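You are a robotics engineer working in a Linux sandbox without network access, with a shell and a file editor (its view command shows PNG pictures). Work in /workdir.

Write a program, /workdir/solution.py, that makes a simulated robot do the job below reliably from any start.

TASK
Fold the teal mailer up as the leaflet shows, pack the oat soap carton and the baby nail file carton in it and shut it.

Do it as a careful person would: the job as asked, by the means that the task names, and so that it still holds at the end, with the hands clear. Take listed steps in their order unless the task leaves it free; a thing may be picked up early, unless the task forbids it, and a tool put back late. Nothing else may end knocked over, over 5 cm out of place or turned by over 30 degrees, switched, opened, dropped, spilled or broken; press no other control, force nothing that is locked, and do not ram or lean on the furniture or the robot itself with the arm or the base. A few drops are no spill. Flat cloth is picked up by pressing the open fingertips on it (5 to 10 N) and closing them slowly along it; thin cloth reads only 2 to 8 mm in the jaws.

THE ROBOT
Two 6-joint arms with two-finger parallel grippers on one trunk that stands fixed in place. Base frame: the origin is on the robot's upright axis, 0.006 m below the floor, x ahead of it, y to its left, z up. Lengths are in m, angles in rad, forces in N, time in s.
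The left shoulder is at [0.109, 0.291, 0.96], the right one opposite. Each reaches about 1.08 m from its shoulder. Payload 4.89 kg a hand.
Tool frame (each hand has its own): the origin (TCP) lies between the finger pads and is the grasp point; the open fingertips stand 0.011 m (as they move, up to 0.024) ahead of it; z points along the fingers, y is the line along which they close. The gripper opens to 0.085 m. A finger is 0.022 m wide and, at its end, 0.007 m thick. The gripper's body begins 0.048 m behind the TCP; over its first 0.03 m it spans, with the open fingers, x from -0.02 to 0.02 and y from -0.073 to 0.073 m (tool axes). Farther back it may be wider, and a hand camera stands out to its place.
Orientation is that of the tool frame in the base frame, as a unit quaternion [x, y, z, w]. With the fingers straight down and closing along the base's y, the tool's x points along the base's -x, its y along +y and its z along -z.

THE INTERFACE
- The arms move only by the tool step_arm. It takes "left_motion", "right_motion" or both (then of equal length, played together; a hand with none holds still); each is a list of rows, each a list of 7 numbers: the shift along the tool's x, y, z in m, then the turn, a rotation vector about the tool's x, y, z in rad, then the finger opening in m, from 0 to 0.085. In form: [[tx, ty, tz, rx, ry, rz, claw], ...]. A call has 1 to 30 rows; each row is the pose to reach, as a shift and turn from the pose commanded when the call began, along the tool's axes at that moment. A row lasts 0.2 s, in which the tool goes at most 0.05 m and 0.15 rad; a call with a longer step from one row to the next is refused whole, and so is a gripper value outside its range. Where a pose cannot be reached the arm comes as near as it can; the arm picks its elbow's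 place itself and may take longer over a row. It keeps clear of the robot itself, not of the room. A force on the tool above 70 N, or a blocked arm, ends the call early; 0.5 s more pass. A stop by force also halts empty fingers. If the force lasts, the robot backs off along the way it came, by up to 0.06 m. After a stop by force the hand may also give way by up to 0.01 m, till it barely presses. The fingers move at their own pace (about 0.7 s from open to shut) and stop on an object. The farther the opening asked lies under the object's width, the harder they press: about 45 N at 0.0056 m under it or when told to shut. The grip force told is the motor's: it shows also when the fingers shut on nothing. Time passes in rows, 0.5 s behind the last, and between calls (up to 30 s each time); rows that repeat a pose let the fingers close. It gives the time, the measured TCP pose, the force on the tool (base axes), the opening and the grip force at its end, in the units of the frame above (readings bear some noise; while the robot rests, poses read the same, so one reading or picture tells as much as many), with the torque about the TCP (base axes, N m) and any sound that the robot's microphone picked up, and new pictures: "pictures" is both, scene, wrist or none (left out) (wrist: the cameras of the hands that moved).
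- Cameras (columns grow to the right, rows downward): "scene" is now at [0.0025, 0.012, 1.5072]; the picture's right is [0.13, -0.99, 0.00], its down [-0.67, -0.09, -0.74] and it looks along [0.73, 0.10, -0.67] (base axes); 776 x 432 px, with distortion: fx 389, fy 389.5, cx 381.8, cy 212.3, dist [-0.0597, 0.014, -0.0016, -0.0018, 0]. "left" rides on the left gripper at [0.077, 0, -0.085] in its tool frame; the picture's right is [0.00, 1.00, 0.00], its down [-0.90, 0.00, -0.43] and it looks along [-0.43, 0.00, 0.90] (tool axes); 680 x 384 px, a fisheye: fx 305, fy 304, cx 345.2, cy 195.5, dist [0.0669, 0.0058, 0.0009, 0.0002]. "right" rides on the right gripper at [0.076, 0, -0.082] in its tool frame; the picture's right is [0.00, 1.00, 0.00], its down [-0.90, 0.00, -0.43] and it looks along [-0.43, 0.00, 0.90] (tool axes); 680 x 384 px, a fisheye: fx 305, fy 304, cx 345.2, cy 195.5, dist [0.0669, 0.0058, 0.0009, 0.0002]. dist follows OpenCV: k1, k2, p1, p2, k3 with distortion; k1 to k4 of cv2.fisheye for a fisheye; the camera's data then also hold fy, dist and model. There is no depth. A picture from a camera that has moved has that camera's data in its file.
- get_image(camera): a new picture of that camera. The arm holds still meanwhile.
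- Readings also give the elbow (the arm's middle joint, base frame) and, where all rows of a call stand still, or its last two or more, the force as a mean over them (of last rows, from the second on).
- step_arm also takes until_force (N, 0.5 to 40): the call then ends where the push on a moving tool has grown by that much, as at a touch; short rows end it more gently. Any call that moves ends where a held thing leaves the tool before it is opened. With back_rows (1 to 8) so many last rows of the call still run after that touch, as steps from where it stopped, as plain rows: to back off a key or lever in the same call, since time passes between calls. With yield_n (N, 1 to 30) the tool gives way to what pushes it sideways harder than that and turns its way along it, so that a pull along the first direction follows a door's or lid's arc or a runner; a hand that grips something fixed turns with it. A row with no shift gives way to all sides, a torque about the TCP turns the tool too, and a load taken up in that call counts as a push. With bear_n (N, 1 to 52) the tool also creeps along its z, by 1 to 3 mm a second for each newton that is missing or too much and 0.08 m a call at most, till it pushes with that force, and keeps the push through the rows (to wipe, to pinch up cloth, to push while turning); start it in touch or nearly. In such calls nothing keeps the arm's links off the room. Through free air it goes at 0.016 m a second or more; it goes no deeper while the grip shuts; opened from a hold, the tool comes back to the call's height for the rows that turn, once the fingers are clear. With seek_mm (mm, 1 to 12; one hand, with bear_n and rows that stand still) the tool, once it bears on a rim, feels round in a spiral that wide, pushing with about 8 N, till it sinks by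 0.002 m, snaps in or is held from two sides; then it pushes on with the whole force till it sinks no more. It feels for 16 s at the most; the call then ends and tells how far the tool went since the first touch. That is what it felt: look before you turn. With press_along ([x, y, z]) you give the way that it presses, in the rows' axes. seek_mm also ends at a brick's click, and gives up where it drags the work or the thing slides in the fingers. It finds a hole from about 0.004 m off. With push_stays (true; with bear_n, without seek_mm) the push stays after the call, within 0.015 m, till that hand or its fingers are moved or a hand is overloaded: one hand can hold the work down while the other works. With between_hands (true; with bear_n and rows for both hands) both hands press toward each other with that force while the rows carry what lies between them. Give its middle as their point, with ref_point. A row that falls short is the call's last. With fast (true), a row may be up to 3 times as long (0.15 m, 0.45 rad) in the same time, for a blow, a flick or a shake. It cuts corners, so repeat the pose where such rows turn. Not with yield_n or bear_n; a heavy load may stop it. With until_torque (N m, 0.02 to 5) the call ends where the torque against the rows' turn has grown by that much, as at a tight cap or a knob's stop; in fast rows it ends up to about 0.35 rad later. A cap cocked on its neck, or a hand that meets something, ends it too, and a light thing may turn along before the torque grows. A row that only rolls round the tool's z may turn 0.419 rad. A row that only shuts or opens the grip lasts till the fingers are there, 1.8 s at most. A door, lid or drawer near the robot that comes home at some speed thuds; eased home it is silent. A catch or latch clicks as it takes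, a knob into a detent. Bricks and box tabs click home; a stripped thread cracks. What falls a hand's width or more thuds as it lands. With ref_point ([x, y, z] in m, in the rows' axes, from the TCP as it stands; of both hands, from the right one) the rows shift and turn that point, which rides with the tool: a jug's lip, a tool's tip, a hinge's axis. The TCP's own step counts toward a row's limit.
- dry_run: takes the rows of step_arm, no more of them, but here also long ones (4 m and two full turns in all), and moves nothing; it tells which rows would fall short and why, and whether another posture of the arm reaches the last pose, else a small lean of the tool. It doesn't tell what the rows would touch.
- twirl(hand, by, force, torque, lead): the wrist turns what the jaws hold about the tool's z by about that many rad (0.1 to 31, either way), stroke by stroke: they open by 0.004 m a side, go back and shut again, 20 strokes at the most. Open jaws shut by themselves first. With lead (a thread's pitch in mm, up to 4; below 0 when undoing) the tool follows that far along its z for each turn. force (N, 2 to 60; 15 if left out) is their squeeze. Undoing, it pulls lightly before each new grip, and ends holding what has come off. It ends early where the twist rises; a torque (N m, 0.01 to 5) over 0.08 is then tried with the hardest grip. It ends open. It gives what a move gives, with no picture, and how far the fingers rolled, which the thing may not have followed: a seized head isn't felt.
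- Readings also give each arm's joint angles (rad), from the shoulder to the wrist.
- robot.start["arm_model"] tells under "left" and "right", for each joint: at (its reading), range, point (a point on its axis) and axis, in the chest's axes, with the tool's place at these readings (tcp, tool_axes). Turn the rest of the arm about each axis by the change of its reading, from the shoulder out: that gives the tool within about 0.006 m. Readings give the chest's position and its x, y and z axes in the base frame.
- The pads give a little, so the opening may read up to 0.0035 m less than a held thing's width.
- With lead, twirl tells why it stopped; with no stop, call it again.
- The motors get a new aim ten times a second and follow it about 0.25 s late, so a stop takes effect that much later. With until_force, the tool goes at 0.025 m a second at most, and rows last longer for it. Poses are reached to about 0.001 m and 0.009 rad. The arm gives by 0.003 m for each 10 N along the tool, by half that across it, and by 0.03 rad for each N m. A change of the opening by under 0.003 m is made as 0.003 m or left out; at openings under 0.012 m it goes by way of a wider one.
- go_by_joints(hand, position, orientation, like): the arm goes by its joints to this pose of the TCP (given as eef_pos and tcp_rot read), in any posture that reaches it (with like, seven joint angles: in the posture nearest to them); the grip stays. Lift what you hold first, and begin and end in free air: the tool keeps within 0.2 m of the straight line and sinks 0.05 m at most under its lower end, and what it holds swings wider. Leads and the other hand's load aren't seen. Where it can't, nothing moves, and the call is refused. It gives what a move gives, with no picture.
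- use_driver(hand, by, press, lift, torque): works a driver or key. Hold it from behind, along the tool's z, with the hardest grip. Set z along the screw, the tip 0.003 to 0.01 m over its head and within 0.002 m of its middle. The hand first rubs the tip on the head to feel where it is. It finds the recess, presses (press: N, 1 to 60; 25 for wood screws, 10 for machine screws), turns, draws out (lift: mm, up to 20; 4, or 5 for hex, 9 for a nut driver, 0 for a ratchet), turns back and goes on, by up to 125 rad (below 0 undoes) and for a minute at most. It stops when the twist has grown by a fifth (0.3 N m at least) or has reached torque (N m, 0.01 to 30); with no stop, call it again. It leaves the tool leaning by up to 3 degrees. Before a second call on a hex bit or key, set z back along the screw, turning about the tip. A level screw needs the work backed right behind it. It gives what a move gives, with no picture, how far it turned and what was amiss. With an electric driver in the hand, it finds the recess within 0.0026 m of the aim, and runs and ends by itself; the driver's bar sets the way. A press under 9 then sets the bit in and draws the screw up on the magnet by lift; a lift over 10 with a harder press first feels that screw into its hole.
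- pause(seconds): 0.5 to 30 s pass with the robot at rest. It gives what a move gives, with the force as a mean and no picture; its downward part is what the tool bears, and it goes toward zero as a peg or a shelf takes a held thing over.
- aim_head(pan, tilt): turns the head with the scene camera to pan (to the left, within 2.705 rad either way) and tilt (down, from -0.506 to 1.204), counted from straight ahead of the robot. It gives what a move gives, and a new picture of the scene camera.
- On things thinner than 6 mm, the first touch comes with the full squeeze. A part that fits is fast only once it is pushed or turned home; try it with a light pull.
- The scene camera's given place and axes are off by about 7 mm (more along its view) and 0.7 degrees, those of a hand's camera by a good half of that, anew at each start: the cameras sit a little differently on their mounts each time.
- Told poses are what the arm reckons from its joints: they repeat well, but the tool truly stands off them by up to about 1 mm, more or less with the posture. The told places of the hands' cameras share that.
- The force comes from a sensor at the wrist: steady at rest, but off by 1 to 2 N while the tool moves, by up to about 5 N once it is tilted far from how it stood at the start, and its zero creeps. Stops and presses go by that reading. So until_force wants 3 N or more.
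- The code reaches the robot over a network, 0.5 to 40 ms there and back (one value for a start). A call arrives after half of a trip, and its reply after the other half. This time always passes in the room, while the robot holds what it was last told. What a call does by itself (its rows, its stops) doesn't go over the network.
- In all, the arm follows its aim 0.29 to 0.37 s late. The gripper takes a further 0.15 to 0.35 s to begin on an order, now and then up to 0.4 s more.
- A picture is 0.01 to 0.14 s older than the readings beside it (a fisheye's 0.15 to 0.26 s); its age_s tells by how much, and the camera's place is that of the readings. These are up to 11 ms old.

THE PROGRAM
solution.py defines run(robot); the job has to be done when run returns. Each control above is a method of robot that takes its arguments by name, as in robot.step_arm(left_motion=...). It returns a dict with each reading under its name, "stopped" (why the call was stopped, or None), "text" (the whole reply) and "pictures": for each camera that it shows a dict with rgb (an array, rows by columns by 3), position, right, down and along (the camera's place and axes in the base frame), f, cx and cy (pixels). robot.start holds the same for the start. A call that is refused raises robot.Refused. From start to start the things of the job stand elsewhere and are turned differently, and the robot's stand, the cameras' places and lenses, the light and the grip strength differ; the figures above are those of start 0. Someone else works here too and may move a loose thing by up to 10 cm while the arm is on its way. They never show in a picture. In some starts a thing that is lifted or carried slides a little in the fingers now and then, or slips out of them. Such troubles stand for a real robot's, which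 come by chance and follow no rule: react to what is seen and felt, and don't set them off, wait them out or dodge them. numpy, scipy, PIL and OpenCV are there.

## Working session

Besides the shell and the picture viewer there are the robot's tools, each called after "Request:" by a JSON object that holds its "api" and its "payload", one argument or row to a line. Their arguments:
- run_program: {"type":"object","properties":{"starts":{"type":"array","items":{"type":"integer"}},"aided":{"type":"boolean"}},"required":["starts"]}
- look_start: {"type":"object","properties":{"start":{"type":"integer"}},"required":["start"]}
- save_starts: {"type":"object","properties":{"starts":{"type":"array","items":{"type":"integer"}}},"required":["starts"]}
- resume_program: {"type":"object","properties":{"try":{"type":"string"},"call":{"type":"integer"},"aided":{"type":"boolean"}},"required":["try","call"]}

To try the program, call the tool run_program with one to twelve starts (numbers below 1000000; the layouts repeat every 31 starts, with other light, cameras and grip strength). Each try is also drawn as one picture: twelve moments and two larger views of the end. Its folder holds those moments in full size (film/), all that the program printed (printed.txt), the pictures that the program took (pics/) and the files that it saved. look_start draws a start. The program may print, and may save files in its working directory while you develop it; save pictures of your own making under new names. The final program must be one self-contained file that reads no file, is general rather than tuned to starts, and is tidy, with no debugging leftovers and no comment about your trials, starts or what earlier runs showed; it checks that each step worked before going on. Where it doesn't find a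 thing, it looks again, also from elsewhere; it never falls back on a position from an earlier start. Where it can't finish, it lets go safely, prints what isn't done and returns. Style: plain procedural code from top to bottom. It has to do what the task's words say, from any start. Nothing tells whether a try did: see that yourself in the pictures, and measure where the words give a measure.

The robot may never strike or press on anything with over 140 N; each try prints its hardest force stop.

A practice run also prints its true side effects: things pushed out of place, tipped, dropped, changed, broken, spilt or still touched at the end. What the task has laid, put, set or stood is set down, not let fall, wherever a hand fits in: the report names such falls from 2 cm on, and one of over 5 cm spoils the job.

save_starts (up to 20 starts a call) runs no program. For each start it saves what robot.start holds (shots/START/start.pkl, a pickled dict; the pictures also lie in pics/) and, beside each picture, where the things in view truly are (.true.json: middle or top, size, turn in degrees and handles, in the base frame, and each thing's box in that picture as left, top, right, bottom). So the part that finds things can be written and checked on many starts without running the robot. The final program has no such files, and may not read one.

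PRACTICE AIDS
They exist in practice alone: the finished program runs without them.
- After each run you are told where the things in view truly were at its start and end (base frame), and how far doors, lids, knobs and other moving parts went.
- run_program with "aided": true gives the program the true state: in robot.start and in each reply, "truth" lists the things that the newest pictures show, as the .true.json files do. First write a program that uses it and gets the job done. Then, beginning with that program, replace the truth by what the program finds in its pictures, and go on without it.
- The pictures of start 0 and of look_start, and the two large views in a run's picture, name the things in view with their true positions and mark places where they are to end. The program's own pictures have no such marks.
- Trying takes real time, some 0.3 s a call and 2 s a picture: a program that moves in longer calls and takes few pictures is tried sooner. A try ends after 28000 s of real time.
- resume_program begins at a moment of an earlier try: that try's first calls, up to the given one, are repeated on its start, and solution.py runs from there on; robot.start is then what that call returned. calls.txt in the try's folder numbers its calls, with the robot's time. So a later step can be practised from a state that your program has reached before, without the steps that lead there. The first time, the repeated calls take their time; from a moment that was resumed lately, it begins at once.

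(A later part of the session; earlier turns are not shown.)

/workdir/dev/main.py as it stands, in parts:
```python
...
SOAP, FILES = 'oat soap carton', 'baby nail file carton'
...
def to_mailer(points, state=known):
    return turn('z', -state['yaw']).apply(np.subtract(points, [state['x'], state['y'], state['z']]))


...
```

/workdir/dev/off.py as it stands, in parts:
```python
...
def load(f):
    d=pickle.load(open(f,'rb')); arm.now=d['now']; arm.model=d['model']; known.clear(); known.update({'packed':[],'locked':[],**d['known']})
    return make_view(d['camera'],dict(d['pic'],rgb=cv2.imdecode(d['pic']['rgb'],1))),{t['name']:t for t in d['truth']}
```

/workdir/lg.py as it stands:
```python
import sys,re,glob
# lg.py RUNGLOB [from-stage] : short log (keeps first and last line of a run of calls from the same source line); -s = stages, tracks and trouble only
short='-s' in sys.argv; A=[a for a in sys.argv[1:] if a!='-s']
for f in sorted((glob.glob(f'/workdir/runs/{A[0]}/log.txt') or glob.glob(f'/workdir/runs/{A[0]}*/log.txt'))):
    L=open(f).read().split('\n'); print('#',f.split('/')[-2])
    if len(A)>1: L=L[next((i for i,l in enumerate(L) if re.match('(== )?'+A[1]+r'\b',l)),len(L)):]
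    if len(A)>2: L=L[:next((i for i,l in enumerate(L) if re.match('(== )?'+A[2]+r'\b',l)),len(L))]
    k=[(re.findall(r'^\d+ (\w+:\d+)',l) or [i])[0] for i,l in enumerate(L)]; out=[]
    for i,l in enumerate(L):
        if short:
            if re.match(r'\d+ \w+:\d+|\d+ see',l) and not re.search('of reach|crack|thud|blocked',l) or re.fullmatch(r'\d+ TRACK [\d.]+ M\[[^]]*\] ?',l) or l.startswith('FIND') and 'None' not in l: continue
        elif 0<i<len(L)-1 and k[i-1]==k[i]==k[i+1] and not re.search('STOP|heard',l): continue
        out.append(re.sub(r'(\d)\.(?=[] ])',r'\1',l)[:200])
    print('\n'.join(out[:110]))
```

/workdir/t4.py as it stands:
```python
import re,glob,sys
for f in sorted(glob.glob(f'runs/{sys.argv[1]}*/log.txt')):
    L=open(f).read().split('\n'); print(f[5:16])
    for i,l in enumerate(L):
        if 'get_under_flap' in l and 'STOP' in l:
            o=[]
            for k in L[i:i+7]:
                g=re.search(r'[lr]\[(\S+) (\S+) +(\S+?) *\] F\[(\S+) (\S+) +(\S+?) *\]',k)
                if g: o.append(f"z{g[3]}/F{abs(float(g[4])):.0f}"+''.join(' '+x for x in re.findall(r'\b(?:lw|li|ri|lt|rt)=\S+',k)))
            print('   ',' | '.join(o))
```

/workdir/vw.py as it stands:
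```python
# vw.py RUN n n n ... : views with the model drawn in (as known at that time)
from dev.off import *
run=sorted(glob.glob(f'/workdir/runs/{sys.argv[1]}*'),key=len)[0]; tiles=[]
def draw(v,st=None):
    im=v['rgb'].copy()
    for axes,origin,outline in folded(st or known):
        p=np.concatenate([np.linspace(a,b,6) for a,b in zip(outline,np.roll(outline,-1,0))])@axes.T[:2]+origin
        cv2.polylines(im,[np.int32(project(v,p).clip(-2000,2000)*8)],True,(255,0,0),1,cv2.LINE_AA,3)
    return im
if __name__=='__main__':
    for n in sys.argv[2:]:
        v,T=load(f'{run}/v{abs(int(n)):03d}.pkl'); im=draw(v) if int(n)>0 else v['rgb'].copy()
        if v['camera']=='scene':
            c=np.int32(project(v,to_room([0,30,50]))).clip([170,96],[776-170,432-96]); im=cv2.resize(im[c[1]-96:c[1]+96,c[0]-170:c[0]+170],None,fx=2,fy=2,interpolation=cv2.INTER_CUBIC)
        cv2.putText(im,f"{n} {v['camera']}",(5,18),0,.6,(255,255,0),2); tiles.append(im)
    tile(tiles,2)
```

```bash
cd /workdir && python lg.py 056_start3 home | cut -c1-220; python lg.py 056_start4 home | cut -c1-220; python lg.py 056_start6 home | cut -c1-220; python vw.py 056_start9 305 306 307 308
```

```text
# 056_start3
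== home @317 t=610 real=1071
318 let_wing_go:1311 l[-79.8 -70.2 117 ] F[0.3 -0.2 1.6] g14.0/0.1 lw=87
319 shut_lid:1395 l[-200.3 -79.6 180.5] F[0.7 -0.8 -0 ] g84.6/0.0 
321 TRACK 0.06 M[-1.5 0.3 0.8 0.5 0 ]
322 steer_tuck_flap_in:1370 l[-18.1 -6.6 164.3] F[0.4 0.2 -0.8] g59.7/0.0 
323 steer_tuck_flap_in:1371 l[-9.4 -14.5 141.8] F[-0.1 -0.2 -0.6] g59.7/0.1 
324 let_wing_go:1311 r[78.8 -70.3 116.2] F[0 -0.3 0.7] g14.0/0.0 M[-3.3 -1.8 0.8 0.5 0 ] file[32.2 -6.1 13.3 -0.5 0 ] lid=32 rw=86
325 steer_tuck_flap_in:1374 r[200.2 -80.5 180.3] F[0.5 -0.2 -0.5] g84.6/0.0 M[-3.1 -3.8 0.8 0.5 0 ] soap[-29.2 -3.9 13.3 -0.5 0 ]
326 steer_tuck_flap_in:1376 l[-9.6 -15.5 135.7] F[0.4 0.3 0.8] g55.0/0.3 M[-3.7 -8.9 0.8 0.5 0 ] soap[-28.9 -7.9 13.3 -0.5 0 ] file[31.6 -11.1 13.3 0.5 0 ] tuck=92
329 steer_tuck_flap_in:1376 l[-9.4 -21.7 108 ] F[1.2 0.4 1.4] g33.9/0.0 STOP stopped in row 4 (left hand): the held thing left the tool M[-1.2 9.4 0.8 -1.5 0 ] soap[-27.3 10.3 13.3 -2.5 0 ] file[34.3 
332 steer_tuck_flap_in:1376 l[-9.6 -32.2 85.9] F[0.5 -0.4 2.8] g39.4/1.4 M[-1.5 13.3 0.8 -1.5 0 ] tuck=93 lid=69
333 steer_tuck_flap_in:1379 l[-10.1 -47.7 91.1] F[0.1 0.5 2.1] g60.8/0.8 M[-1.6 14.3 0.8 -2.5 0 ] soap[-26.9 17.3 13.3 -2.5 0 ] file[33.8 11.1 13.3 -2.5 0 ] tuck=73 lid=75
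334 shut_lid:1400 l[-10.1 -49.8 64.3] F[1 0.9 5 ] g64.4/1.5 M[0 -5.6 0.8 -10.5 0 ] soap[-25.6 1.4 13.3 -11.5 0 ] file[32.8 -14 13.3 -11.5 0 ] tuck=50 lid=86
335 lift_off:625 l[-9.8 -50.1 82.9] F[0.4 -0.3 1 ] g60.8/0.5 M[1.1 6.5 0.8 -8.5 0 ] soap[-24.5 12.5 13.3 -9.5 0 ] file[35.7 -0.8 13.3 -9.5 0 ] tuck=58 lid=80
336 withdraw:633 l[-199.6 -79.7 179.8] F[0.3 -0.2 -0.3] g84.2/0.1 M[-1.9 6.3 0.8 -8.5 0 ] soap[-27.5 12.3 13.3 -9.5 0 ] file[32.8 -1 13.3 -9.5 0 ] lid=56
337 lid_is_shut:1386 l[-200.5 19.2 49.6] F[0.8 -0.3 -0.5] g84.2/0.0 
340 TRACK 0.14 M[0.9 -1.1 0.8 -0 0 ] lid 43/56 tuck 88/59
341 lid_is_shut:1389 l[-200.5 -79.7 180.5] F[0.1 -0.7 -0.4] g84.2/0.1 
343 TRACK 0.08 M[-2.4 -1.3 0.8 0.2 0 ] lid 46/56 tuck 89/59
344 steer_tuck_flap_in:1370 l[-18 -24.7 147.5] F[0.4 0.6 -0.3] g55.4/0.0 
345 steer_tuck_flap_in:1371 l[-10.3 -24.9 124.4] F[0.4 0.2 0 ] g55.4/0.2 
346 steer_tuck_flap_in:1376 l[-9.8 -15.1 134.9] F[0.5 0.3 -0.5] g55.4/0.2 
351 steer_tuck_flap_in:1376 l[-10 -31.1 85.3] F[0.9 -0.3 2.2] g38.2/0.1 M[-1.6 17.4 0.8 -1.8 0 ] lid=81
352 steer_tuck_flap_in:1379 l[-9.6 -47.7 90.5] F[0 0 1.1] g60.5/0.2 M[-1.2 15.4 0.8 -1.8 0 ] lid=76
353 shut_lid:1400 l[-10.2 -48.5 59.5] F[0.7 0.7 4.4] g65.1/1.5 M[-1.8 -8.3 0.8 -12.8 0 ] soap[-26.9 -1.9 13.3 -13.8 0 ] file[31.6 -19 13.3 -13.8 0 ] tuck=49 lid=86
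354 lift_off:625 l[-9.9 -49.5 77.7] F[0.4 -0.4 1.1] g61.2/0.4 M[1.3 4.7 0.8 -9.8 0 ] soap[-23.6 10.2 13.3 -10.8 0 ] file[34.2 -4 13.3 -10.8 0 ] tuck=58 lid=83
355 withdraw:633 l[-200.5 -79.5 179.9] F[0.6 -0.3 -0.4] g84.2/0.0 M[-0.8 5.2 0.8 -8.8 0 ] lid=58
356 lid_is_shut:1386 l[-199.7 19.8 50 ] F[0.8 -0.2 -0.2] g84.2/0.0 
359 TRACK 0.14 M[0.7 -0.3 0.8 0.1 0 ] lid 47/58 tuck 85/59
360 lid_is_shut:1389 l[-200 -79.6 180.6] F[0.3 -0.5 -0.5] g84.2/0.2 
362 TRACK 0.05 M[-2.4 -1.1 0.8 0 0 ] tuck 64/59
363 steer_tuck_flap_in:1370 l[-18.4 -39.6 133.3] F[0.4 0.1 -0.5] g63.2/0.0 
364 steer_tuck_flap_in:1371 l[-9.7 -40.4 109.8] F[0.3 0.6 -0.4] g63.2/0.1 
365 steer_tuck_flap_in:1376 l[-9.6 -16 134.7] F[0.7 0.1 -0.4] g54.2/0.1 
370 steer_tuck_flap_in:1376 l[-10.2 -32.3 85.1] F[1 0.6 1.4] g37.8/0.1 M[-1 16.7 0.8 -2 0 ] lid=81
371 steer_tuck_flap_in:1379 l[-10.5 -47.6 90.4] F[0.1 -0.5 0.7] g60.5/0.2 M[-0.2 14.9 0.8 -2 0 ] lid=76
372 shut_lid:1400 l[-10.8 -48 57.1] F[1 -0.5 11.7] g64.7/4.1 M[-2.1 -9.6 0.8 -13 0 ] soap[-25.9 -4.2 13.3 -13 0 ] file[31.5 -20.8 13.3 -14 0 ] tuck=58 lid=86 front=91
373 lift_off:625 l[-11.1 -48.5 72.2] F[0.4 -0.4 1.1] g63.6/0.6 STOP stopped in row 3 (left hand): the held thing left the tool M[0.8 -0.9 0.8 -12 0 ] soap[-22.6 3.6 13.3 -12 0 ] file[34.1 -11.2 13.3 -
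374 lift_off:625 l[-10.2 -47.9 73.2] F[0.7 -0.8 2.2] g62.4/0.7 M[2.8 7.5 0.8 -9 0 ] soap[-21.5 11.6 13.3 -10 0 ] file[35.7 -1.9 13.3 -10 0 ] lid=85
375 withdraw:633 l[-199.8 -80.2 179.6] F[0.4 -0.1 -0.4] g84.2/0.1 M[0.8 4.5 0.8 -9 0 ] soap[-23.6 8.7 13.3 -10 0 ] file[33.7 -4.9 13.3 -10 0 ] lid=59
376 lid_is_shut:1386 l[-199.8 19.5 49.4] F[1.1 -0.3 -0.1] g84.2/0.1 
379 TRACK 0.05 M[1.4 -0.4 0.8 0.2 0 ] lid 98/59 tuck 90/59
380 lid_is_shut:1389 l[-199.9 -79.6 179.7] F[0.2 -0.5 -0.4] g84.2/0.1 
== END @380 t=724 real=1255

# 056_start4
== home @315 t=578 real=1017
316 let_wing_go:1311 l[-79.8 -70.2 116.8] F[1.8 -0.9 -1.3] g14.0/0.1 lid=35 lw=87
317 shut_lid:1395 l[-200.2 -79.9 180.4] F[1.3 -0.3 1.2] g84.0/0.0 
319 TRACK 0.10 M[-1.1 -1.2 1.3 0.4 0 ]
320 steer_tuck_flap_in:1370 l[-18 -5.4 164.9] F[0.3 0.6 0.2] g60.8/0.1 
321 steer_tuck_flap_in:1371 l[-9.9 -13.8 142.6] F[-0.4 0.9 0.9] g60.8/0.0 
322 let_wing_go:1311 r[79.8 -68.7 116.4] F[2.3 -0.2 3.1] g14.0/0.0 M[-2.1 -1.2 1.3 0.4 0 ] lid=32 rw=87
323 steer_tuck_flap_in:1374 r[200.2 -80.6 180.4] F[0.2 -1.8 -3.2] g84.0/0.2 M[-2.1 -2.2 1.3 0.4 0 ]
324 steer_tuck_flap_in:1376 l[-9.8 -15.4 136 ] F[0 0.2 2.2] g54.8/0.4 M[-2.1 -6.2 1.3 0.4 0 ] soap[28.8 -13.5 14.8 1.4 0 ] file[-37.3 -19.8 12.8 2.4 0 ] tuck=92
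329 steer_tuck_flap_in:1376 l[-10.3 -32.4 87.3] F[2.3 -2 5.5] g39.2/3.8 lid=62
330 steer_tuck_flap_in:1379 l[-10.1 -47 91.6] F[0.3 0.4 5 ] g60.4/0.5 M[-2.1 -7.2 1.3 0.4 0 ] soap[29.8 -14.5 14.8 1.4 0 ] file[-36.3 -19.8 12.8 2.4 0 ] tuck=103 lid=70 rw=89
331 shut_lid:1400 l[-9.8 -44.8 75.4] F[5.5 9.5 25.9] g60.8/0.0 STOP M[-2.2 -11.2 1.3 1.4 0 ] soap[29.7 -17.5 14.8 1.4 0 ] file[-37.3 -23.8 12.8 2.4 0 ] lid=82 tuck=96
332 lift_off:625 l[-9.5 -44.2 94.2] F[0.8 0.2 0.7] g60.4/0.2 
333 withdraw:633 l[-200.3 -79.2 179.8] F[1.1 0.3 1.2] g84.4/0.1 
334 lid_is_shut:1386 l[-200.1 19.8 49.2] F[2.1 0.4 1.2] g84.4/0.0 
337 TRACK 0.07 M[1.2 -0.9 1.3 0.3 0 ] tuck 88/96
338 lid_is_shut:1389 l[-200.3 -79.8 180.4] F[1 -0 1.1] g84.4/0.0 
339 shut_lid:1398 l[-9.6 -46.8 91 ] F[0.9 1 0.8] g60.4/0.1 
340 shut_lid:1400 l[-9.2 -43.9 76.1] F[0.6 -0.5 2.4] g60.8/0.8 STOP M[-0.9 -6.9 1.3 -1.7 0 ] soap[31.9 -13.8 14.8 -1.7 0 ]
341 lift_off:625 l[-9.6 -44.2 95.8] F[0.9 0.2 0.7] g60.4/0.0 
342 withdraw:633 l[-199.6 -80 180.3] F[1 0.4 1.2] g84.4/0.1 
343 lid_is_shut:1386 l[-200.5 20 49.4] F[2.1 0.9 1.2] g84.4/0.1 
346 TRACK 0.06 M[0.8 -0 1.3 -0.4 0 ] tuck 91/96
347 lid_is_shut:1389 l[-200.7 -79.9 180.7] F[0.8 -0.3 1.2] g84.4/0.1 
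348 shut_lid:1398 l[-9.1 -46.8 91.6] F[0.7 1.1 0.8] g60.4/0.1 
349 shut_lid:1400 l[-9.6 -43.9 76.4] F[1.5 -0.2 3.5] g60.8/0.3 STOP M[0.7 -3 1.3 -0.4 0 ] soap[32.7 -9.3 14.8 -0.4 0 ]
350 lift_off:625 l[-9.7 -44 95.9] F[0.9 0.5 0.8] g60.4/0.0 
351 withdraw:633 l[-200 -80 180] F[1 0.4 1.2] g84.4/0.1 
352 lid_is_shut:1386 l[-200.3 20.2 49.8] F[2.2 1.2 0.9] g84.4/0.1 
355 TRACK 0.06 M[1.5 0.1 1.3 0 0 ] tuck 91/96
356 lid_is_shut:1389 l[-200.4 -79.8 180.2] F[0.7 -0.2 1.2] g84.4/0.2 
FAILED home Trouble('the lid is not shut with its flaps inside')
358 see file[-33.5 -11.9 12.8 1 0 ]

# 056_start6
== home @317 t=562 real=995
318 let_wing_go:1311 l[-79.3 -70.7 116.6] F[-1.4 -0.3 -2.4] g13.9/0.1 lw=87
319 shut_lid:1395 l[-200.2 -80.5 180.5] F[-1 0.3 0.5] g84.0/0.0 
321 TRACK 0.05 M[0.3 -0.8 -0.2 0.1 0 ] tuck 81/73
322 steer_tuck_flap_in:1370 l[-18.3 -7.1 162.1] F[-0.9 1.1 0.5] g58.0/0.0 
323 steer_tuck_flap_in:1371 l[-9.7 -14.7 139.4] F[-1.1 1.2 1.1] g58.0/0.0 
324 let_wing_go:1311 r[80.3 -71.7 116.2] F[2.9 -0.3 -2.1] g13.9/0.1 soap[-29.6 7.6 12.3 0.1 0 ] rw=87
325 steer_tuck_flap_in:1374 r[200.3 -80.4 180 ] F[0 -0.1 -1.1] g84.3/0.0 lid=33
326 steer_tuck_flap_in:1376 l[-9.9 -15 135.3] F[-1 2.9 2.6] g52.9/1.7 M[0.3 -0.8 0.8 0.1 1 ] tuck=86
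331 steer_tuck_flap_in:1376 l[-10.1 -32.1 86.6] F[-0.9 -2.4 4.2] g38.1/3.8 lid=66
332 steer_tuck_flap_in:1379 l[-10.1 -46.2 92.8] F[0.9 3.1 4.9] g60.9/2.5 tuck=103 lid=70
333 shut_lid:1400 l[-10.1 -48.8 66.8] F[0.4 1.1 9.8] g61.2/2.5 tuck=88 lid=91 lw=89 rw=89
334 lift_off:625 l[-10.5 -49.5 81.7] F[-0.4 0 0.3] g60.4/0.0 
335 withdraw:633 l[-199.6 -79.7 179.6] F[-1.3 0.8 0.7] g84.3/0.1 
336 lid_is_shut:1386 l[-200.3 19.7 50.2] F[-2.2 2 -0.1] g84.3/0.1 
339 TRACK 0.04 M[1.4 -2.4 -0.2 0.4 0 ]
340 lid_is_shut:1389 l[-199.5 -80.1 180.5] F[-1.3 0.2 0.8] g84.3/0.1 
== END @340 t=604 real=1065
```

View /workdir/a.png

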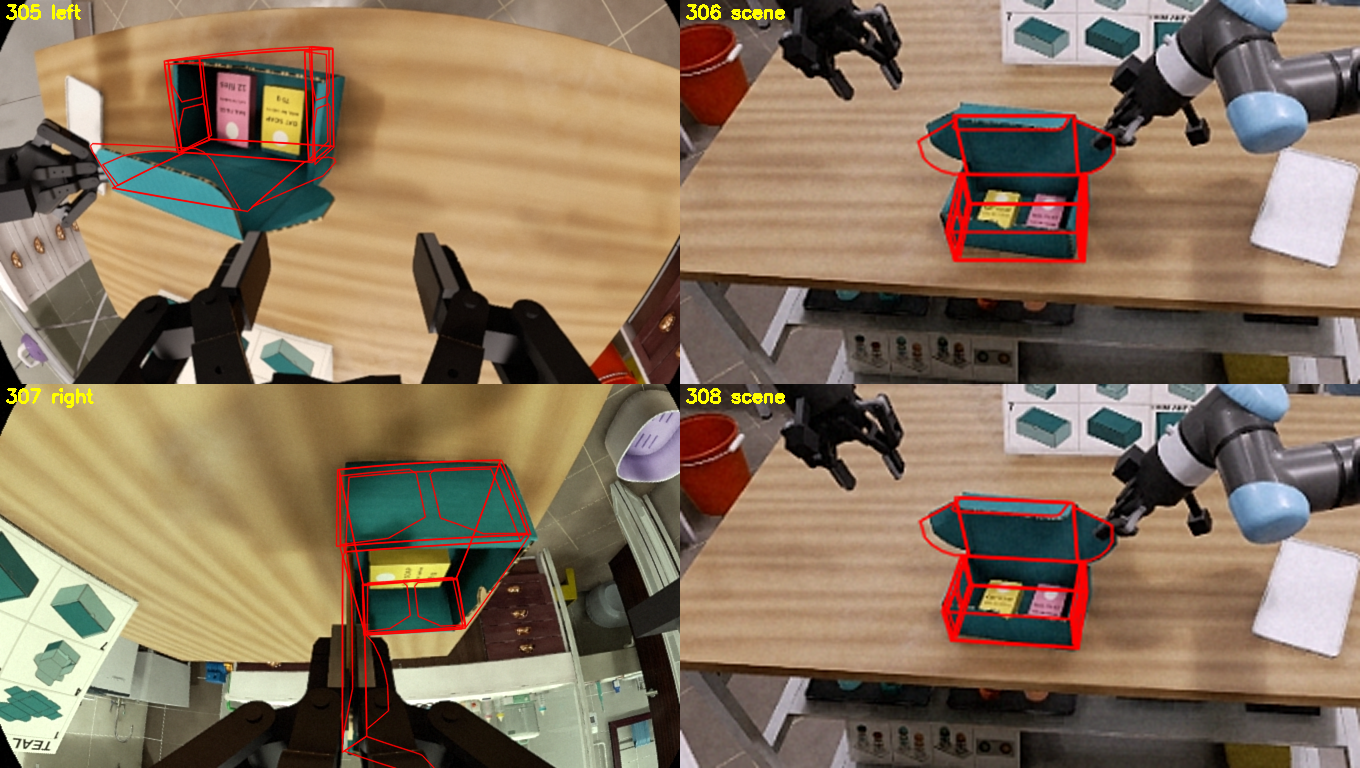

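```bash
cd /workdir && cat dev/off.py lay.py; cat > t7.py <<'E'
from dev.off import *
import os
for run in sorted(glob.glob('runs/05[56]_*')):
    S=sorted(glob.glob(run+'/s[0-9]*.pkl'))
    if len(S)<6: continue
    a,b=[int(s[-7:-4]) for s in S[4:6]]
    out=[]
    for f in sorted(glob.glob(run+'/v*.pkl')):
        n=int(f[-7:-4])
        if not a<n<b+5: continue
        d=pickle.load(open(f,'rb')); T={t['name']:t for t in d['truth']}
        if not all(k in T for k in ('teal mailer',SOAP,FILES)): continue
        M=T['teal mailer']; st=dict(zip('xyz',np.array(M['centre'])*1000),yaw=M['yaw'])
        out.append((n,round((np.array([st['x'],st['y']])-d['known']['edge'][0])@d['known']['edge'][1]),*[to_mailer(np.array(T[k]['centre'])*1000,st)[:2].round() for k in (SOAP,FILES)]))
    print(run[5:],[round(T[k]['size'][1]*1000) for k in (SOAP,FILES) if k in T],*out[0],'|',*out[-3],'|',*out[-1])
E
python t7.py
```

```text
import sys,json,pickle,os,time; sys.path.insert(0,'/workdir/dev')
import numpy as np, cv2, main as m
from main import *
np.set_printoptions(precision=1,suppress=True,linewidth=200)
ALL=sorted(map(int,os.listdir('/workdir/shots')))
def shot(s):
    st=pickle.load(open(f'/workdir/shots/{s}/start.pkl','rb')); T={}
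    for c in ('scene','left','right'): T.update({t['name']:t for t in json.load(open(f'/workdir/shots/{s}/pics/000_{c}.true.json'))['things']})
    arm.now=st; arm.model=st['arm_model']; known.clear(); known.update(dict.fromkeys(HINGES,0.),wide=93.3,deep=56.5,high=63.,packed=[],locked=[])
    return st,T
def truth(T):
    t=T['teal mailer']; return dict(x=t['centre'][0]*1000,y=t['centre'][1]*1000,z=(t['centre'][2]+sum(t['foot_top_z']))*1000/3-1.5,yaw=t['yaw'])
def tile(tiles,n,f='/workdir/a.png'):
    tiles=list(tiles)
    while len(tiles)%n: tiles.append(tiles[0]*0)
    cv2.imwrite(f,np.vstack([np.hstack(tiles[i:i+n]) for i in range(0,len(tiles),n)])[:,:,::-1])
import glob
def load(f):
    d=pickle.load(open(f,'rb')); arm.now=d['now']; arm.model=d['model']; known.clear(); known.update({'packed':[],'locked':[],**d['known']})
    return make_view(d['camera'],dict(d['pic'],rgb=cv2.imdecode(d['pic']['rgb'],1))),{t['name']:t for t in d['truth']}
from dev.off import *
S=pickle.load(open('dev/survey.pkl','rb'))
def placed(s):
    st,T=shot(s); k,e,tray,_=S[s]; tr=truth(T); d=np.array([tr['x']-k['x'],tr['y']-k['y']])
    known.update(tr); known['edge']=(e[0]+d,e[1]); t=T.get('gift tray')
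    known['tray']=np.float32(tray+d) if t is None else cv2.boxPoints((tuple(np.array(t['centre'][:2])*1000),(215,145),t['yaw']))
    w,dd,h=93.3,56.5,63
    outline = [[*p, 0] for panel in pattern(known).values() for p in panel[3]]+[[w + 2 * h + 30, y, 0] for y in (-25, 0, 25)]
    work = [(LEFT, [-w, 2 * dd + h + 10, 30], turn('y', -8) * DOWN), (LEFT, [-45, 18, 100], DOWN), (RIGHT, [w, 0, 100], DOWN)]
    known.update(best_place(outline,work,[dd+38])); return T
def sing(hand,t):
    o,mid,i=wrist_points(hand,*t[:2]); return np.degrees(np.arccos(abs(unit(mid-i)@t[1].apply(UP))))
def boxed():
    known['locked']=[h for h in HINGES[4:] if 'wing' not in h]; known.update(dict.fromkeys(known['locked'],90),front=88,back=88,lid=-25); known['left wing']=30
def true_carton(T,n):
    t=T[n]; return dict(x=t['centre'][0]*1000,y=t['centre'][1]*1000,z=known['z']+3,yaw=t['yaw'],wide=t['size'][0]*1000,long=t['size'][1]*1000,high=t['size'][2]*1000)
def joints(hand,t):
    o,mid,i=wrist_points(hand,*t[:2]); n=unit(mid-i)*SIDE[hand]; f=np.cross(n,UP); e=i-shoulder(hand); D=np.linalg.norm(e)
    q2=np.arctan2(e@f,e[2])-np.arccos(np.clip((425**2+D*D-392**2)/(2*425*D),-1,1)); q3=np.pi-np.arccos(np.clip((425**2+392**2-D*D)/(2*425*392),-1,1))
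    a=o-mid; return np.array([q2,q3,q2+q3+np.arctan2(a[2],a@f)])
055_start0 [71, 82] 292 102 [29.  4.] [-37.   3.] | 313 114 [30.  3.] [-36.   2.] | 321 115 [29.  2.] [-37.   1.]
055_start16 [77, 92] 291 103 [31.  4.] [-31.   3.] | 312 110 [30.  1.] [-32.   0.] | 320 197 [30. -9.] [-33.  -9.]
055_start27 [70, 84] 302 97 [-36.   6.] [33.  5.] | 323 102 [-36.   6.] [33.  5.] | 331 102 [-35.   6.] [33.  6.]
055_start30 [71, 86] 287 97 [26.  0.] [-37.   4.] | 308 103 [26. -1.] [-37.   2.] | 316 140 [26. -8.] [-37.  -7.]
055_start44 [77, 90] 301 104 [31.  4.] [-39.   6.] | 322 114 [31.  4.] [-38.   4.] | 330 117 [32.  3.] [-38.   3.]
055_start5 [74, 79] 286 104 [-36.   2.] [33. -2.] | 307 121 [-35.  -0.] [34. -4.] | 315 222 [-35.  -5.] [33. -8.]
056_start11 [74, 86] 288 102 [-30.   2.] [34.  2.] | 309 121 [-29.  -1.] [33. -3.] | 317 122 [-31.  -5.] [34. -8.]
056_start12 [78, 90] 287 107 [-28.   4.] [33.  2.] | 308 116 [-28.   3.] [34.  1.] | 316 117 [-28.   3.] [33.  1.]
056_start14 [77, 92] 291 106 [-36.   3.] [38.  2.] | 312 128 [-34.  -0.] [39. -2.] | 320 130 [-35.  -2.] [39. -5.]
056_start28 [73, 85] 296 103 [-35.   4.] [35.  3.] | 317 114 [-35.   4.] [36.  2.] | 325 116 [-35.   3.] [36.  1.]
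056_start3 [72, 86] 292 110 [-26.   5.] [35.  2.] | 313 132 [-25.   3.] [36.  0.] | 321 134 [-26.  -2.] [34. -6.]
056_start4 [71, 81] 290 101 [28.  3.] [-37.   1.] | 311 122 [30.  0.] [-35.  -3.] | 319 154 [30. -8.] [-35. -13.]
056_start6 [79, 91] 292 97 [-31.   4.] [35.  3.] | 313 104 [-30.   4.] [35.  3.] | 321 106 [-31.   8.] [35.  6.]
056_start7 [81, 79] 287 101 [33.  3.] [-35.   4.] | 308 118 [35. -0.] [-33.  -0.] | 316 120 [35. -4.] [-35.  -6.]
056_start8 [69, 82] 286 96 [-35.   4.] [33.  0.] | 307 117 [-34.   3.] [34. -1.] | 315 168 [-34.  -0.] [34. -3.]
```

```bash
cd /workdir
sed -n '/== walls/,$p' runs/056_start2/log.txt | cut -c1-170 | head -70
```

```text
== walls @23 t=39 real=62
24 hold_down:610 r[45.1 -30.4 17.8] F[-0.9 -0.6 0.6] g59.8/0.0 M[-0. 0. 0.3 0. 0. ]
25 hold_down:611 r[44.5 -29.4 8.1] F[-2. 0. 1.7] g59.8/0.4 STOP M[-1. 0. 0.3 0. 0. ]
26 hold_down:613 r[44.4 -30.3 7.6] F[3.5 -4.4 33.7] g61.2/15.9 
28 TRACK 0.02 M[-0.9 0.1 0.3 0. 0. ]
29 get_under_flap:829 l[-122.5 186.1 12.4] F[-0.2 0.2 0. ] g44.9/0.0 
30 get_under_flap:831 l[-123. 186.7 5.6] F[0.2 0.7 1.6] g44.9/0.0 STOP 
31 get_under_flap:834 l[-113. 186.7 5.3] F[-4.2 0.4 2.1] g44.9/2.3 
32 get_under_flap:834 l[-112.4 186.9 5.1] F[-7.5 1.7 4.3] g45.2/4.5 M[0.1 0.1 0.3 0. 0. ]
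33 get_under_flap:834 l[-110.1 186.7 12. ] F[-6.4 2.6 0.1] g45.2/2.9 M[0. 1.1 0.3 -1. 0. ] lw=6
34 get_under_flap:834 l[-103.3 185.9 22.6] F[0.4 -0.4 0.2] g44.9/0.2 lw=0
35 get_under_flap:841 l[-127.1 186.2 33.9] F[0.1 0.1 0. ] g44.9/0.1 
36 get_under_flap:842 l[-145.4 185.4 69.7] F[1. 0. 1.] g44.9/0.2 
38 TRACK 0.01 M[-1.1 -1.9 0.3 -0. 0. ]
39 get_under_flap:829 l[-122.9 185.6 12. ] F[0. 0.2 0.2] g44.9/0.1 
40 get_under_flap:831 l[-122.5 186. 5.5] F[0.6 -1. 1.5] g44.9/0.1 STOP 
41 get_under_flap:834 l[-113.5 186.4 5.4] F[-5.2 -0.4 3.1] g45.2/2.9 
42 get_under_flap:834 l[-113.1 186.5 5.3] F[-7.2 1.6 1.9] g45.2/4.0 
43 get_under_flap:834 l[-110.2 186.5 11.7] F[-5.4 1.9 0.3] g45.2/2.8 M[-0.2 -0.8 0.3 -1. 0. ] lw=6
44 get_under_flap:834 l[-103. 185.8 21.6] F[0.4 0.3 0. ] g44.9/0.0 M[-0.2 0.2 0.3 -1. 0. ] lw=-0
45 get_under_flap:841 l[-126.7 186.4 33.3] F[0.4 0.5 0.4] g44.9/0.0 
46 get_under_flap:842 l[-145.9 186.3 69.2] F[0.9 0. 1. ] g44.9/0.0 
48 TRACK 0.02 M[-1.4 -1.7 0.3 0.2 0. ]
49 get_under_flap:829 l[-122.7 185.1 11.5] F[-0. 0.2 0.5] g44.9/0.0 
50 get_under_flap:831 l[-122.3 186.3 5.4] F[0.1 0. 1.4] g44.9/0.0 STOP 
51 get_under_flap:834 l[-113.7 185.6 5.3] F[-4.7 -2.3 2.6] g44.9/2.5 
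52 get_under_flap:834 l[-112. 186.5 5.2] F[-8.7 1.4 2.6] g45.2/4.7 M[-0.4 -1.6 0.3 -0.8 0. ]
53 get_under_flap:834 l[-109.3 186.2 11.4] F[-5.8 2.3 -0.2] g45.2/3.0 M[-0.5 -0.6 0.3 -0.8 0. ] lw=5
54 get_under_flap:834 l[-100.9 186. 20.8] F[0.4 0.3 0.3] g44.9/0.0 M[0.5 -0.5 0.3 -0.8 0. ] lw=0
55 get_under_flap:841 l[-127.1 185.9 33.2] F[0.6 0.5 0.2] g44.9/0.1 
56 get_under_flap:842 l[-146.1 185.9 69.3] F[1.1 -0.1 1. ] g44.9/0.1 
58 TRACK 0.01 M[-0.3 -1.8 0.3 0.4 0. ]
59 get_under_flap:829 l[-123. 185.4 12.3] F[0.1 0.1 0.2] g44.9/0.0 M[-1.3 -1.9 0.3 0.4 0. ]
60 get_under_flap:831 l[-122.8 185.8 5.2] F[0.3 -0.4 1.7] g44.9/0.1 STOP 
61 get_under_flap:834 l[-113.4 186. 5.3] F[-4.9 0.1 2.6] g45.2/3.1 
62 get_under_flap:834 l[-111.9 186.9 5.2] F[-9.4 2.7 1.9] g45.2/5.0 M[-0.4 -0.8 0.3 -0.6 0. ]
63 get_under_flap:834 l[-108.3 187.3 11.3] F[-7.7 3.5 -0.1] g45.2/3.8 M[0.6 -0.7 0.3 -1.6 0. ] lw=6
64 get_under_flap:834 l[-99.9 186.5 20.1] F[0.6 -0.1 0. ] g44.9/0.0 M[0.5 0.3 0.3 -1.6 0. ] lw=0
65 get_under_flap:841 l[-127.6 186. 33. ] F[0.2 -0.1 0.8] g44.9/0.0 
66 get_under_flap:842 l[-146.2 186.1 69.2] F[1.2 0.1 0.8] g44.9/0.2 
68 TRACK 0.01 M[-1. -1.3 0.3 0. 0. ]
FAILED walls Trouble('the left wing flap could not be lifted')
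```

```bash
cd /workdir && python lg.py 056_start31 pack | grep -v -E 'grip_lightly|withdraw|lift_off' | cut -c1-200 | tail -32; python t4.py '056'
```

```text
SLID None
315 pack_carton:1253 r[200 -2.8 71.7] F[-0.2 -0.3 -0.2] g53.2/0.0 
318 look_for:1096 r[265.5 109.4 153.6] F[-0.5 0.9 0.3] g84.3/0.1 
FIND right baby [265.5 98.6] w42.2 [2.3 0.7 0 -1.8 0.5]
320 reach_round:1182 r[290.4 105.5 139.9] F[-0.5 -0.2 -0.4] g64.4/0.0 
FIND right baby [264.5 95.3] w44.5 [-1.2 1.3 -0.4 0.5 -0.2]
322 reach_round:1182 r[274.9 98.3 66.1] F[-0.6 0.6 -0.8] g67.2/0.0 
324 reach_round:1188 r[264.2 95.2 13.1] F[-0.7 0.1 -0.4] g67.2/0.1 
SLID [-0.2 0 0.2]
336 carry_in:1217 r[200 2.1 41.8] F[-0.2 -0.1 0.1] g45.1/0.1 soap[225.8 239 16.2 -73.7 0 ] file[265.9 96.3 18.2 -75.7 8 ]
338 TRACK 0.02 M[-1.6 -0.6 2.7 0.2 0 ]
SLID None
340 pack_carton:1253 r[199.9 -4.8 72.2] F[-0.3 -0.2 0 ] g53.5/0.0 
343 look_for:1096 r[265.7 108.8 154.2] F[-0.6 1 0.4] g84.3/0.0 
FIND right baby [265.6 99.1] w43.2 [2.9 0.7 -0.2 -0.8 1.5]
345 reach_round:1182 r[253 95.3 140.7] F[-0.1 -0.5 0.6] g65.2/0.0 
FIND right baby [268.8 96.8] w44.8 [1 -2.7 0.5 0.8 1 ]
347 reach_round:1182 r[263.8 95.6 65.8] F[-0.4 0 -0.2] g65.2/0.1 
349 reach_round:1188 r[268.8 97.2 11.2] F[-0.2 -0.2 0.4] g65.2/0.2 
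SLID [0.5 -0.1 1 ]
363 carry_in:1217 r[200 0.9 40.2] F[-0.1 -0 -0.3] g45.1/1.7 file[200.1 -1.8 51.2 0.2 8 ]
365 TRACK 0.03 M[-1.5 -0.5 2.7 0.2 0 ]
SLID [-0.2 0.3 0.8]
367 carry_in:1225 r[-31.3 1.8 76.7] F[-0.6 0.2 -0.4] g45.1/1.4 file[-31 -1.6 88.2 0.2 2 ]
368 carry_in:1228 r[-31 2 8.9] F[-0.8 -0.5 1.4] g45.1/1.5 file[-30 -1.7 20.2 0.2 2 ]
369 pack_carton:1253 r[-28.1 -1.2 39.7] F[-0.3 -0.1 -0.2] g54.0/0.1 M[-0.6 -0.7 2.7 0.2 0 ] file[-31 -1.6 15.2 -0.8 0 ]
370 look_inside:1087 r[31.8 20.3 121.2] F[-1.1 0.2 -0.4] g84.0/0.1 
FIND right baby [-32 -0.3] w45.2 [1.1 1.2 0.9 1.2 2 ]
373 look_for:1096 r[265.9 109.4 153.4] F[-0.5 1.1 0.3] g84.0/0.0 
FIND right oat [225.4 244.2] w46.0 [3.1 0.2 0.2 -1 -1.2]
FAILED pack Trouble('the oat soap carton is out of reach')

056_start11
    z4.6/F0 | z4.2/F4 | z4.2/F6 | z11.2/F6 lw=6 | z21.7/F8 lw=16 | z31.8/F9 lw=26 | z45.8/F11 lw=43
    z4.4/F1 | z4.4/F3 | z4.2/F9 | z13.9/F8 li=4 lt=4 | z26.5/F10 li=10 lt=9 | z38.5/F10 li=16 lt=14 | z56.4/F10 li=40 lt=10
    z4.8/F1 | z4.4/F10 | z4.3/F12 | z14./F10 ri=4 rt=4 | z28./F11 ri=10 rt=9 | z40.3/F12 ri=17 rt=14 | z57.7/F11 ri=41 rt=10
056_start12
    z5.7/F0 | z5.5/F4 | z5.8/F8 | z12.6/F9 lw=6 | z23.4/F9 lw=17 | z34./F9 lw=28 | z49.2/F10 lw=46
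    z5.5/F0 | z5.5/F6 | z5.5/F9 | z14.9/F10 li=4 lt=4 | z28./F12 li=10 lt=9 | z40.7/F12 li=17 lt=13 | z58.2/F11 li=42 lt=8
    z5.2/F2 | z5.2/F9 | z5.1/F9 | z13.6/F10 ri=4 rt=4 | z27.5/F10 ri=10 rt=10 | z40.7/F12 ri=18 rt=14 | z58.1/F6 ri=42 rt=11
056_start14
    z4.9/F0 | z4.6/F5 | z4.8/F8 | z12./F9 lw=7 | z22.4/F9 lw=17 | z32.9/F10 lw=28 | z48.5/F11 lw=46
    z4.7/F0 | z4.8/F2 | z4.9/F10 | z13.5/F8 li=4 lt=3 | z26.9/F11 li=10 lt=9 | z38.7/F12 li=15 lt=14 | z55.8/F11 li=38 lt=9
    z5.4/F0 | z5.1/F6 | z5./F9 | z14.8/F9 ri=4 rt=4 | z27.6/F9 ri=10 rt=9 | z40.2/F12 ri=17 rt=14 | z57.4/F7 ri=41 rt=11
056_start2/
    z5.6/F0 | z5.3/F4 | z5.1/F8 | z12./F6 lw=6 | z22.6/F0 lw=0 | z33.9/F0 | z69.7/F1
    z5.5/F1 | z5.4/F5 | z5.3/F7 | z11.7/F5 lw=6 | z21.6/F0 lw=-0 | z33.3/F0 | z69.2/F1
    z5.4/F0 | z5.3/F5 | z5.2/F9 | z11.4/F6 lw=5 | z20.8/F0 lw=0 | z33.2/F1 | z69.3/F1
    z5.2/F0 | z5.3/F5 | z5.2/F9 | z11.3/F8 lw=6 | z20.1/F1 lw=0 | z33./F0 | z69.2/F1
056_start28
    z4.6/F0 | z4.4/F3 | z4.3/F8 | z10.4/F7 lw=5 | z21.8/F11 lw=16 | z32.5/F10 lw=27 | z47.3/F11 lw=45
    z4.3/F0 | z4.5/F2 | z4.6/F9 | z13.8/F12 li=4 lt=4 | z26./F12 li=9 lt=8 | z38.4/F11 li=15 lt=14 | z56.4/F10 li=39 lt=10
    z4.5/F0 | z4.4/F6 | z4.3/F10 | z13.5/F9 ri=4 rt=4 | z26.4/F10 ri=10 rt=9 | z39.2/F10 ri=16 rt=14 | z56.2/F7 ri=42 rt=10
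056_start3/
    z4.6/F0 | z4.8/F4 | z4.9/F7 | z12./F7 lw=7 | z22.9/F8 lw=17 | z32.2/F8 lw=26 | z46.9/F9 lw=43
    z4.7/F1 | z4.6/F4 | z4.7/F7 | z12.4/F7 li=3 lt=3 | z26.1/F10 li=9 lt=8 | z37.4/F10 li=14 lt=13 | z54.7/F12 li=37 lt=9
    z4.7/F0 | z4.6/F6 | z4.6/F8 | z12.6/F8 ri=3 rt=3 | z25.3/F10 ri=9 rt=9 | z38.4/F11 ri=15 rt=14 | z55.1/F11 ri=38 rt=10
056_start31
    z6.6/F0 | z6.5/F5 | z6.5/F7 | z13.4/F8 lw=6 | z24.6/F10 lw=17 | z35./F9 lw=28 | z49.6/F11 lw=45
    z6.6/F1 | z6.4/F5 | z6.4/F11 | z15./F12 li=4 lt=3 | z29./F12 li=10 lt=9 | z40.9/F12 li=16 lt=14 | z58.3/F11 li=40 lt=9
    z5.7/F1 | z6./F8 | z5.9/F10 | z14.8/F9 ri=4 rt=4 | z28./F10 ri=10 rt=9 | z41.4/F11 ri=17 rt=14 | z59.2/F9 ri=41 rt=10
056_start4/
    z5.7/F1 | z5.6/F6 | z5.4/F8 | z12.2/F7 lw=6 | z24./F9 lw=17 | z34./F10 lw=28 | z48.7/F11 lw=45
    z5.6/F1 | z5.4/F6 | z5.3/F9 | z14.5/F9 li=4 lt=4 | z28.5/F10 li=10 lt=9 | z41./F12 li=17 lt=13 | z57.4/F9 li=40 lt=10
    z5.7/F1 | z5.4/F8 | z5.2/F11 | z14.1/F9 ri=4 rt=4 | z28.2/F10 ri=10 rt=9 | z41.1/F13 ri=17 rt=14 | z58.2/F10 ri=41 rt=9
056_start6/
    z5.1/F0 | z4.9/F4 | z4.9/F8 | z11.2/F10 lw=6 | z22.9/F10 lw=17 | z33.8/F12 lw=29 | z48.7/F11 lw=47
    z4.7/F0 | z4.7/F3 | z4.7/F8 | z13.5/F9 li=4 lt=4 | z27./F13 li=10 lt=9 | z38.8/F12 li=16 lt=14 | z52.5/F3 li=35 lt=10
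    z3./F0 | z3.1/F8 | z3./F11 | z11.1/F10 ri=3 rt=3 | z25./F13 ri=10 rt=8 | z38.4/F13 ri=17 rt=13 | z55.6/F11 ri=42 rt=8
056_start7/
    z6.6/F0 | z6.6/F6 | z6.5/F9 | z13.9/F10 lw=7 | z24.4/F10 lw=17 | z35./F10 lw=28 | z49.6/F11 lw=46
    z6.6/F0 | z6.5/F5 | z6.4/F10 | z14.8/F10 li=4 lt=3 | z28.4/F13 li=10 lt=8 | z40.4/F12 li=15 lt=14 | z58.5/F11 li=40 lt=9
    z6.7/F0 | z6.4/F8 | z6.4/F10 | z15.2/F10 ri=4 rt=4 | z28.5/F10 ri=10 rt=9 | z41.7/F13 ri=17 rt=14 | z58.6/F8 ri=43 rt=9
056_start8/
    z5.1/F1 | z5.2/F6 | z5.1/F7 | z11.8/F7 lw=6 | z22.8/F8 lw=17 | z33.2/F10 lw=28 | z47.4/F11 lw=44
    z5.1/F2 | z5.3/F2 | z5.3/F8 | z14.5/F10 li=4 lt=4 | z27.5/F9 li=10 lt=9 | z40.3/F10 li=17 lt=14 | z57.4/F8 li=40 lt=10
    z6.1/F0 | z5.9/F7 | z5.9/F9 | z15.2/F12 ri=4 rt=4 | z28.2/F10 ri=10 rt=9 | z41.2/F11 ri=17 rt=14 | z58.9/F7 ri=45 rt=9
056_start9/
    z4.7/F2 | z4.9/F5 | z4.7/F6 | z11.4/F6 lw=6 | z22.4/F9 lw=17 | z33./F8 lw=28 | z47.1/F9 lw=44
    z4.5/F1 | z4.5/F2 | z4.5/F8 | z12.9/F8 li=4 lt=3 | z27.1/F10 li=10 lt=9 | z39.2/F10 li=16 lt=14 | z56.1/F8 li=40 lt=9
    z4.3/F0 | z3.7/F8 | z3.9/F10 | z12.5/F7 ri=4 rt=4 | z26.7/F9 ri=10 rt=9 | z39.2/F12 ri=17 rt=14 | z56.4/F8 ri=39 rt=11
```

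```bash
cd /workdir && sed -n '/== pack/,$p' runs/056_start31/log.txt | grep -v -E 'withdraw|lift_off' | cut -c1-190 | head -36; sed -n '/== pack/,$p' runs/056_start31/log.txt | grep -E '^3[2356].*grip' | cut -c1-90 | awk '{print $1,$NF,$(NF-1),$(NF-2),$(NF-3)}' | tr '\n' ';'; grep -n -E 'tray|soap' runs/056_start31/log.txt | cut -c1-220 | head
```

```text
== pack @220 t=408 real=780
221 look_for:1096 r[266.8 109.2 154.1] F[-0.3 0.9 0.3] g84.8/0.0 
FIND right oat [227.6 228.6] w43.8 [2.4 0.7 -0.1 -3.2 -1.2]
223 look_for:1096 r[266.9 109.2 154.2] F[-0.7 -0.1 -0.1] g84.8/0.1 
FIND right baby [256.6 132.7] w43.0 [1.3 0.1 -0.5 -1. 0.2]
225 look_for:1096 r[266.9 109.2 154.2] F[-0.7 -0.1 -0.1] g84.8/0.0 
FIND right baby [256.5 132.8] w43.0 [1.4 0.2 -0.3 -1. 0.5]
227 draw_nearer:1157 r[243.6 175. 32.9] F[-0.6 0.4 0.3] g0.0/27.1 
228 draw_nearer:1158 r[260.3 119.3 16.2] F[-0.3 0.6 -0.4] g0.0/27.1 soap[229.8 217.7 16.2 -72.7 0. ] file[271.4 84.9 15.2 -72.7 0. ] gift[244.6 170.3 7.2 -72.7 0. ]
229 draw_nearer:1159 r[260.3 119.6 66. ] F[-0.4 -0.3 0. ] g0.0/27.1 
230 look_for:1096 r[266.3 109.6 153.9] F[-0.6 -0. -0.3] g84.3/0.0 
FIND right baby [271.5 86.6] w42.5 [1.7 0.1 -0. -1.5 0.5]
232 reach_round:1182 r[258.9 82.9 140.6] F[-0.2 -0.3 -0. ] g64.4/0.0 
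FIND right baby [273.1 84. ] w44.0 [-0.7 -1.8 -0.1 0. -0.2]
234 reach_round:1182 r[267.6 81.9 66.4] F[-0.2 -0.1 0.1] g67.2/0.0 
236 reach_round:1188 r[273.5 83.8 11.8] F[-0. -0.2 0.1] g67.2/0.1 
SLID [-0.4 0.6 0.5]
238 grip_lightly:1198 r[273.9 83.9 7.8] F[0.1 -0.3 0.1] g48.4/0.0 
239 grip_lightly:1198 r[273.9 83.9 7.6] F[0.1 -0.4 0.2] g47.3/0.0 
240 grip_lightly:1198 r[273.9 83.9 7.6] F[0.1 -0.4 0.2] g47.3/0.1 
241 grip_lightly:1198 r[274. 83.9 7.6] F[0.1 -0.5 0.2] g46.8/1.1 
242 grip_lightly:1198 r[274.1 83.9 7.5] F[0.1 -0.5 0.2] g46.8/0.6 
243 grip_lightly:1198 r[274.1 83.9 7.5] F[0.1 -0.4 0.2] g46.8/0.4 
244 grip_lightly:1198 r[274. 83.8 7.6] F[0.2 -0.4 0.2] g46.5/2.6 
245 carry_in:1217 r[199.6 1. 40.5] F[0.2 0. 0.1] g45.6/0.0 
247 TRACK 0.03 M[-1.5 -0.5 2.7 0.3 0. ]
SLID None
249 pack_carton:1253 r[199.3 -2.4 71.4] F[-0.3 -0.5 0.1] g53.5/0.0 
252 look_for:1096 r[266.4 108.9 153.8] F[-0.2 0.7 0.3] g84.8/0.0 
FIND right baby [268.9 89.3] w43.2 [2.4 0.1 -0.3 -0.8 0.5]
254 reach_round:1182 r[256.7 84.8 141.2] F[0.1 -0.4 0.3] g65.5/0.1 
FIND right baby [270.5 86.1] w44.8 [-0.6 -1.9 -0.2 0.8 -0.5]
256 reach_round:1182 r[265.3 84.6 66.1] F[-0.1 0.1 -0.2] g65.5/0.0 
258 reach_round:1188 r[270.4 86.6 11.5] F[-0.2 -0.2 0.3] g65.5/0.0 
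SLID [-0.5 -0.2 1. ]
260 grip_lightly:1198 r[270.7 86.6 7.7] F[-0.2 -0.3 0.4] g47.6/0.2 soap[226.6 222.8 16.2 -72.7 0. ] file[268.8 87.9 15.2 -71.7 0. ] gift[242.1 173.3 7.2 -72.7 0. ]
326 g48.4/0.1 -0.3] 0.1 F[-0.7;327 g47.3/0.0 -0.3] 0.1 F[-0.7;328 g47.3/0.1 -0.3] 0.1 F[-0.7;329 g47.3/0.0 -0.2] 0.1 F[-0.7;330 g46.5/1.3 -0.2] -0.1 F[-0.7;331 g46.8/1.0 -0.2] -0.1 F[-0.7;332 g46.8/0.5 -0.2] -0. F[-0.7;333 g46.5/1.7 -0.2] -0.2 F[-0.6;334 g46.5/1.1 -0.2] -0.2 F[-0.7;335 g45.9/3.1 -0.3] -0.2 F[-0.7;351 g48.4/0.1 0.4] -0.2 F[-0.1;352 g48.4/0.1 0.3] -0.3 F[-0.1;353 g48.4/0.0 0.3] -0.3 F[-0.1;354 g47.3/0.1 0.4] -0.3 F[-0.1;355 g47.3/0.1 0.4] -0.3 F[-0.;356 g47.3/0.0 0.4] -0.3 F[-0.1;357 -74 7.2 185.1 gift[242.7;358 g46.5/0.1 0.3] -0.3 F[-0.;359 g46.5/0.1 0.3] -0.3 F[-0.;360 g45.6/0.5 0.4] -0.4 F[-0.;361 g45.6/0.1 0.4] -0.2 F[-0.;362 g45.1/2.3 0.4] -0.4 F[0.;33:45 fold_back_wall:867 l[-95.2 24.9 116.3] F[-0.5 1.4 4.5] g3.1/36.2 M[-2.5 -3. 2.7 1.4 0. ] soap[218.3 231.7 16.2 -70.6 0. ] file[251.4 138.1 15.2 -70.6 0. ] back=132 lid=-65
46:61 fold_front_wall:884 r[64.6 -32.5 31.8] F[-2.5 -2. 3.4] g0.0/32.3 M[1.3 3.6 2.7 0.4 0. ] soap[224.6 234.3 16.2 -71.6 0. ] file[254.9 140.2 15.2 -71.6 0. ] front=129
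196:228 draw_nearer:1158 r[260.3 119.3 16.2] F[-0.3 0.6 -0.4] g0.0/27.1 soap[229.8 217.7 16.2 -72.7 0. ] file[271.4 84.9 15.2 -72.7 0. ] gift[244.6 170.3 7.2 -72.7 0. ]
225:260 grip_lightly:1198 r[270.7 86.6 7.7] F[-0.2 -0.3 0.4] g47.6/0.2 soap[226.6 222.8 16.2 -72.7 0. ] file[268.8 87.9 15.2 -71.7 0. ] gift[242.1 173.3 7.2 -72.7 0. ]
253:290 carry_in:1217 r[199.8 1.7 42.1] F[-0.2 -0.1 0.4] g45.6/0.1 soap[223.9 224. 16.2 -71.8 0. ] file[264.7 94.3 15.2 -76.8 0. ]
266:305 grip_lightly:1198 r[266.7 94.6 7.6] F[0.1 -0.6 0.8] g47.9/1.5 soap[222.3 235.5 16.2 -71.7 0. ] file[265.9 96.3 15.2 -71.7 0. ] gift[239.2 181.7 7.2 -71.7 0. ]
271:310 grip_lightly:1198 r[267.1 94.7 7.8] F[-0.2 -0.6 0.2] g47.3/2.1 soap[225.4 236.1 16.2 -73.7 0. ] gift[242.3 182.3 7.2 -73.7 0. ]
295:336 carry_in:1217 r[200. 2.1 41.8] F[-0.2 -0.1 0.1] g45.1/0.1 soap[225.8 239. 16.2 -73.7 0. ] file[265.9 96.3 18.2 -75.7 8. ]
331:FAILED pack Trouble('the oat soap carton is out of reach')
```

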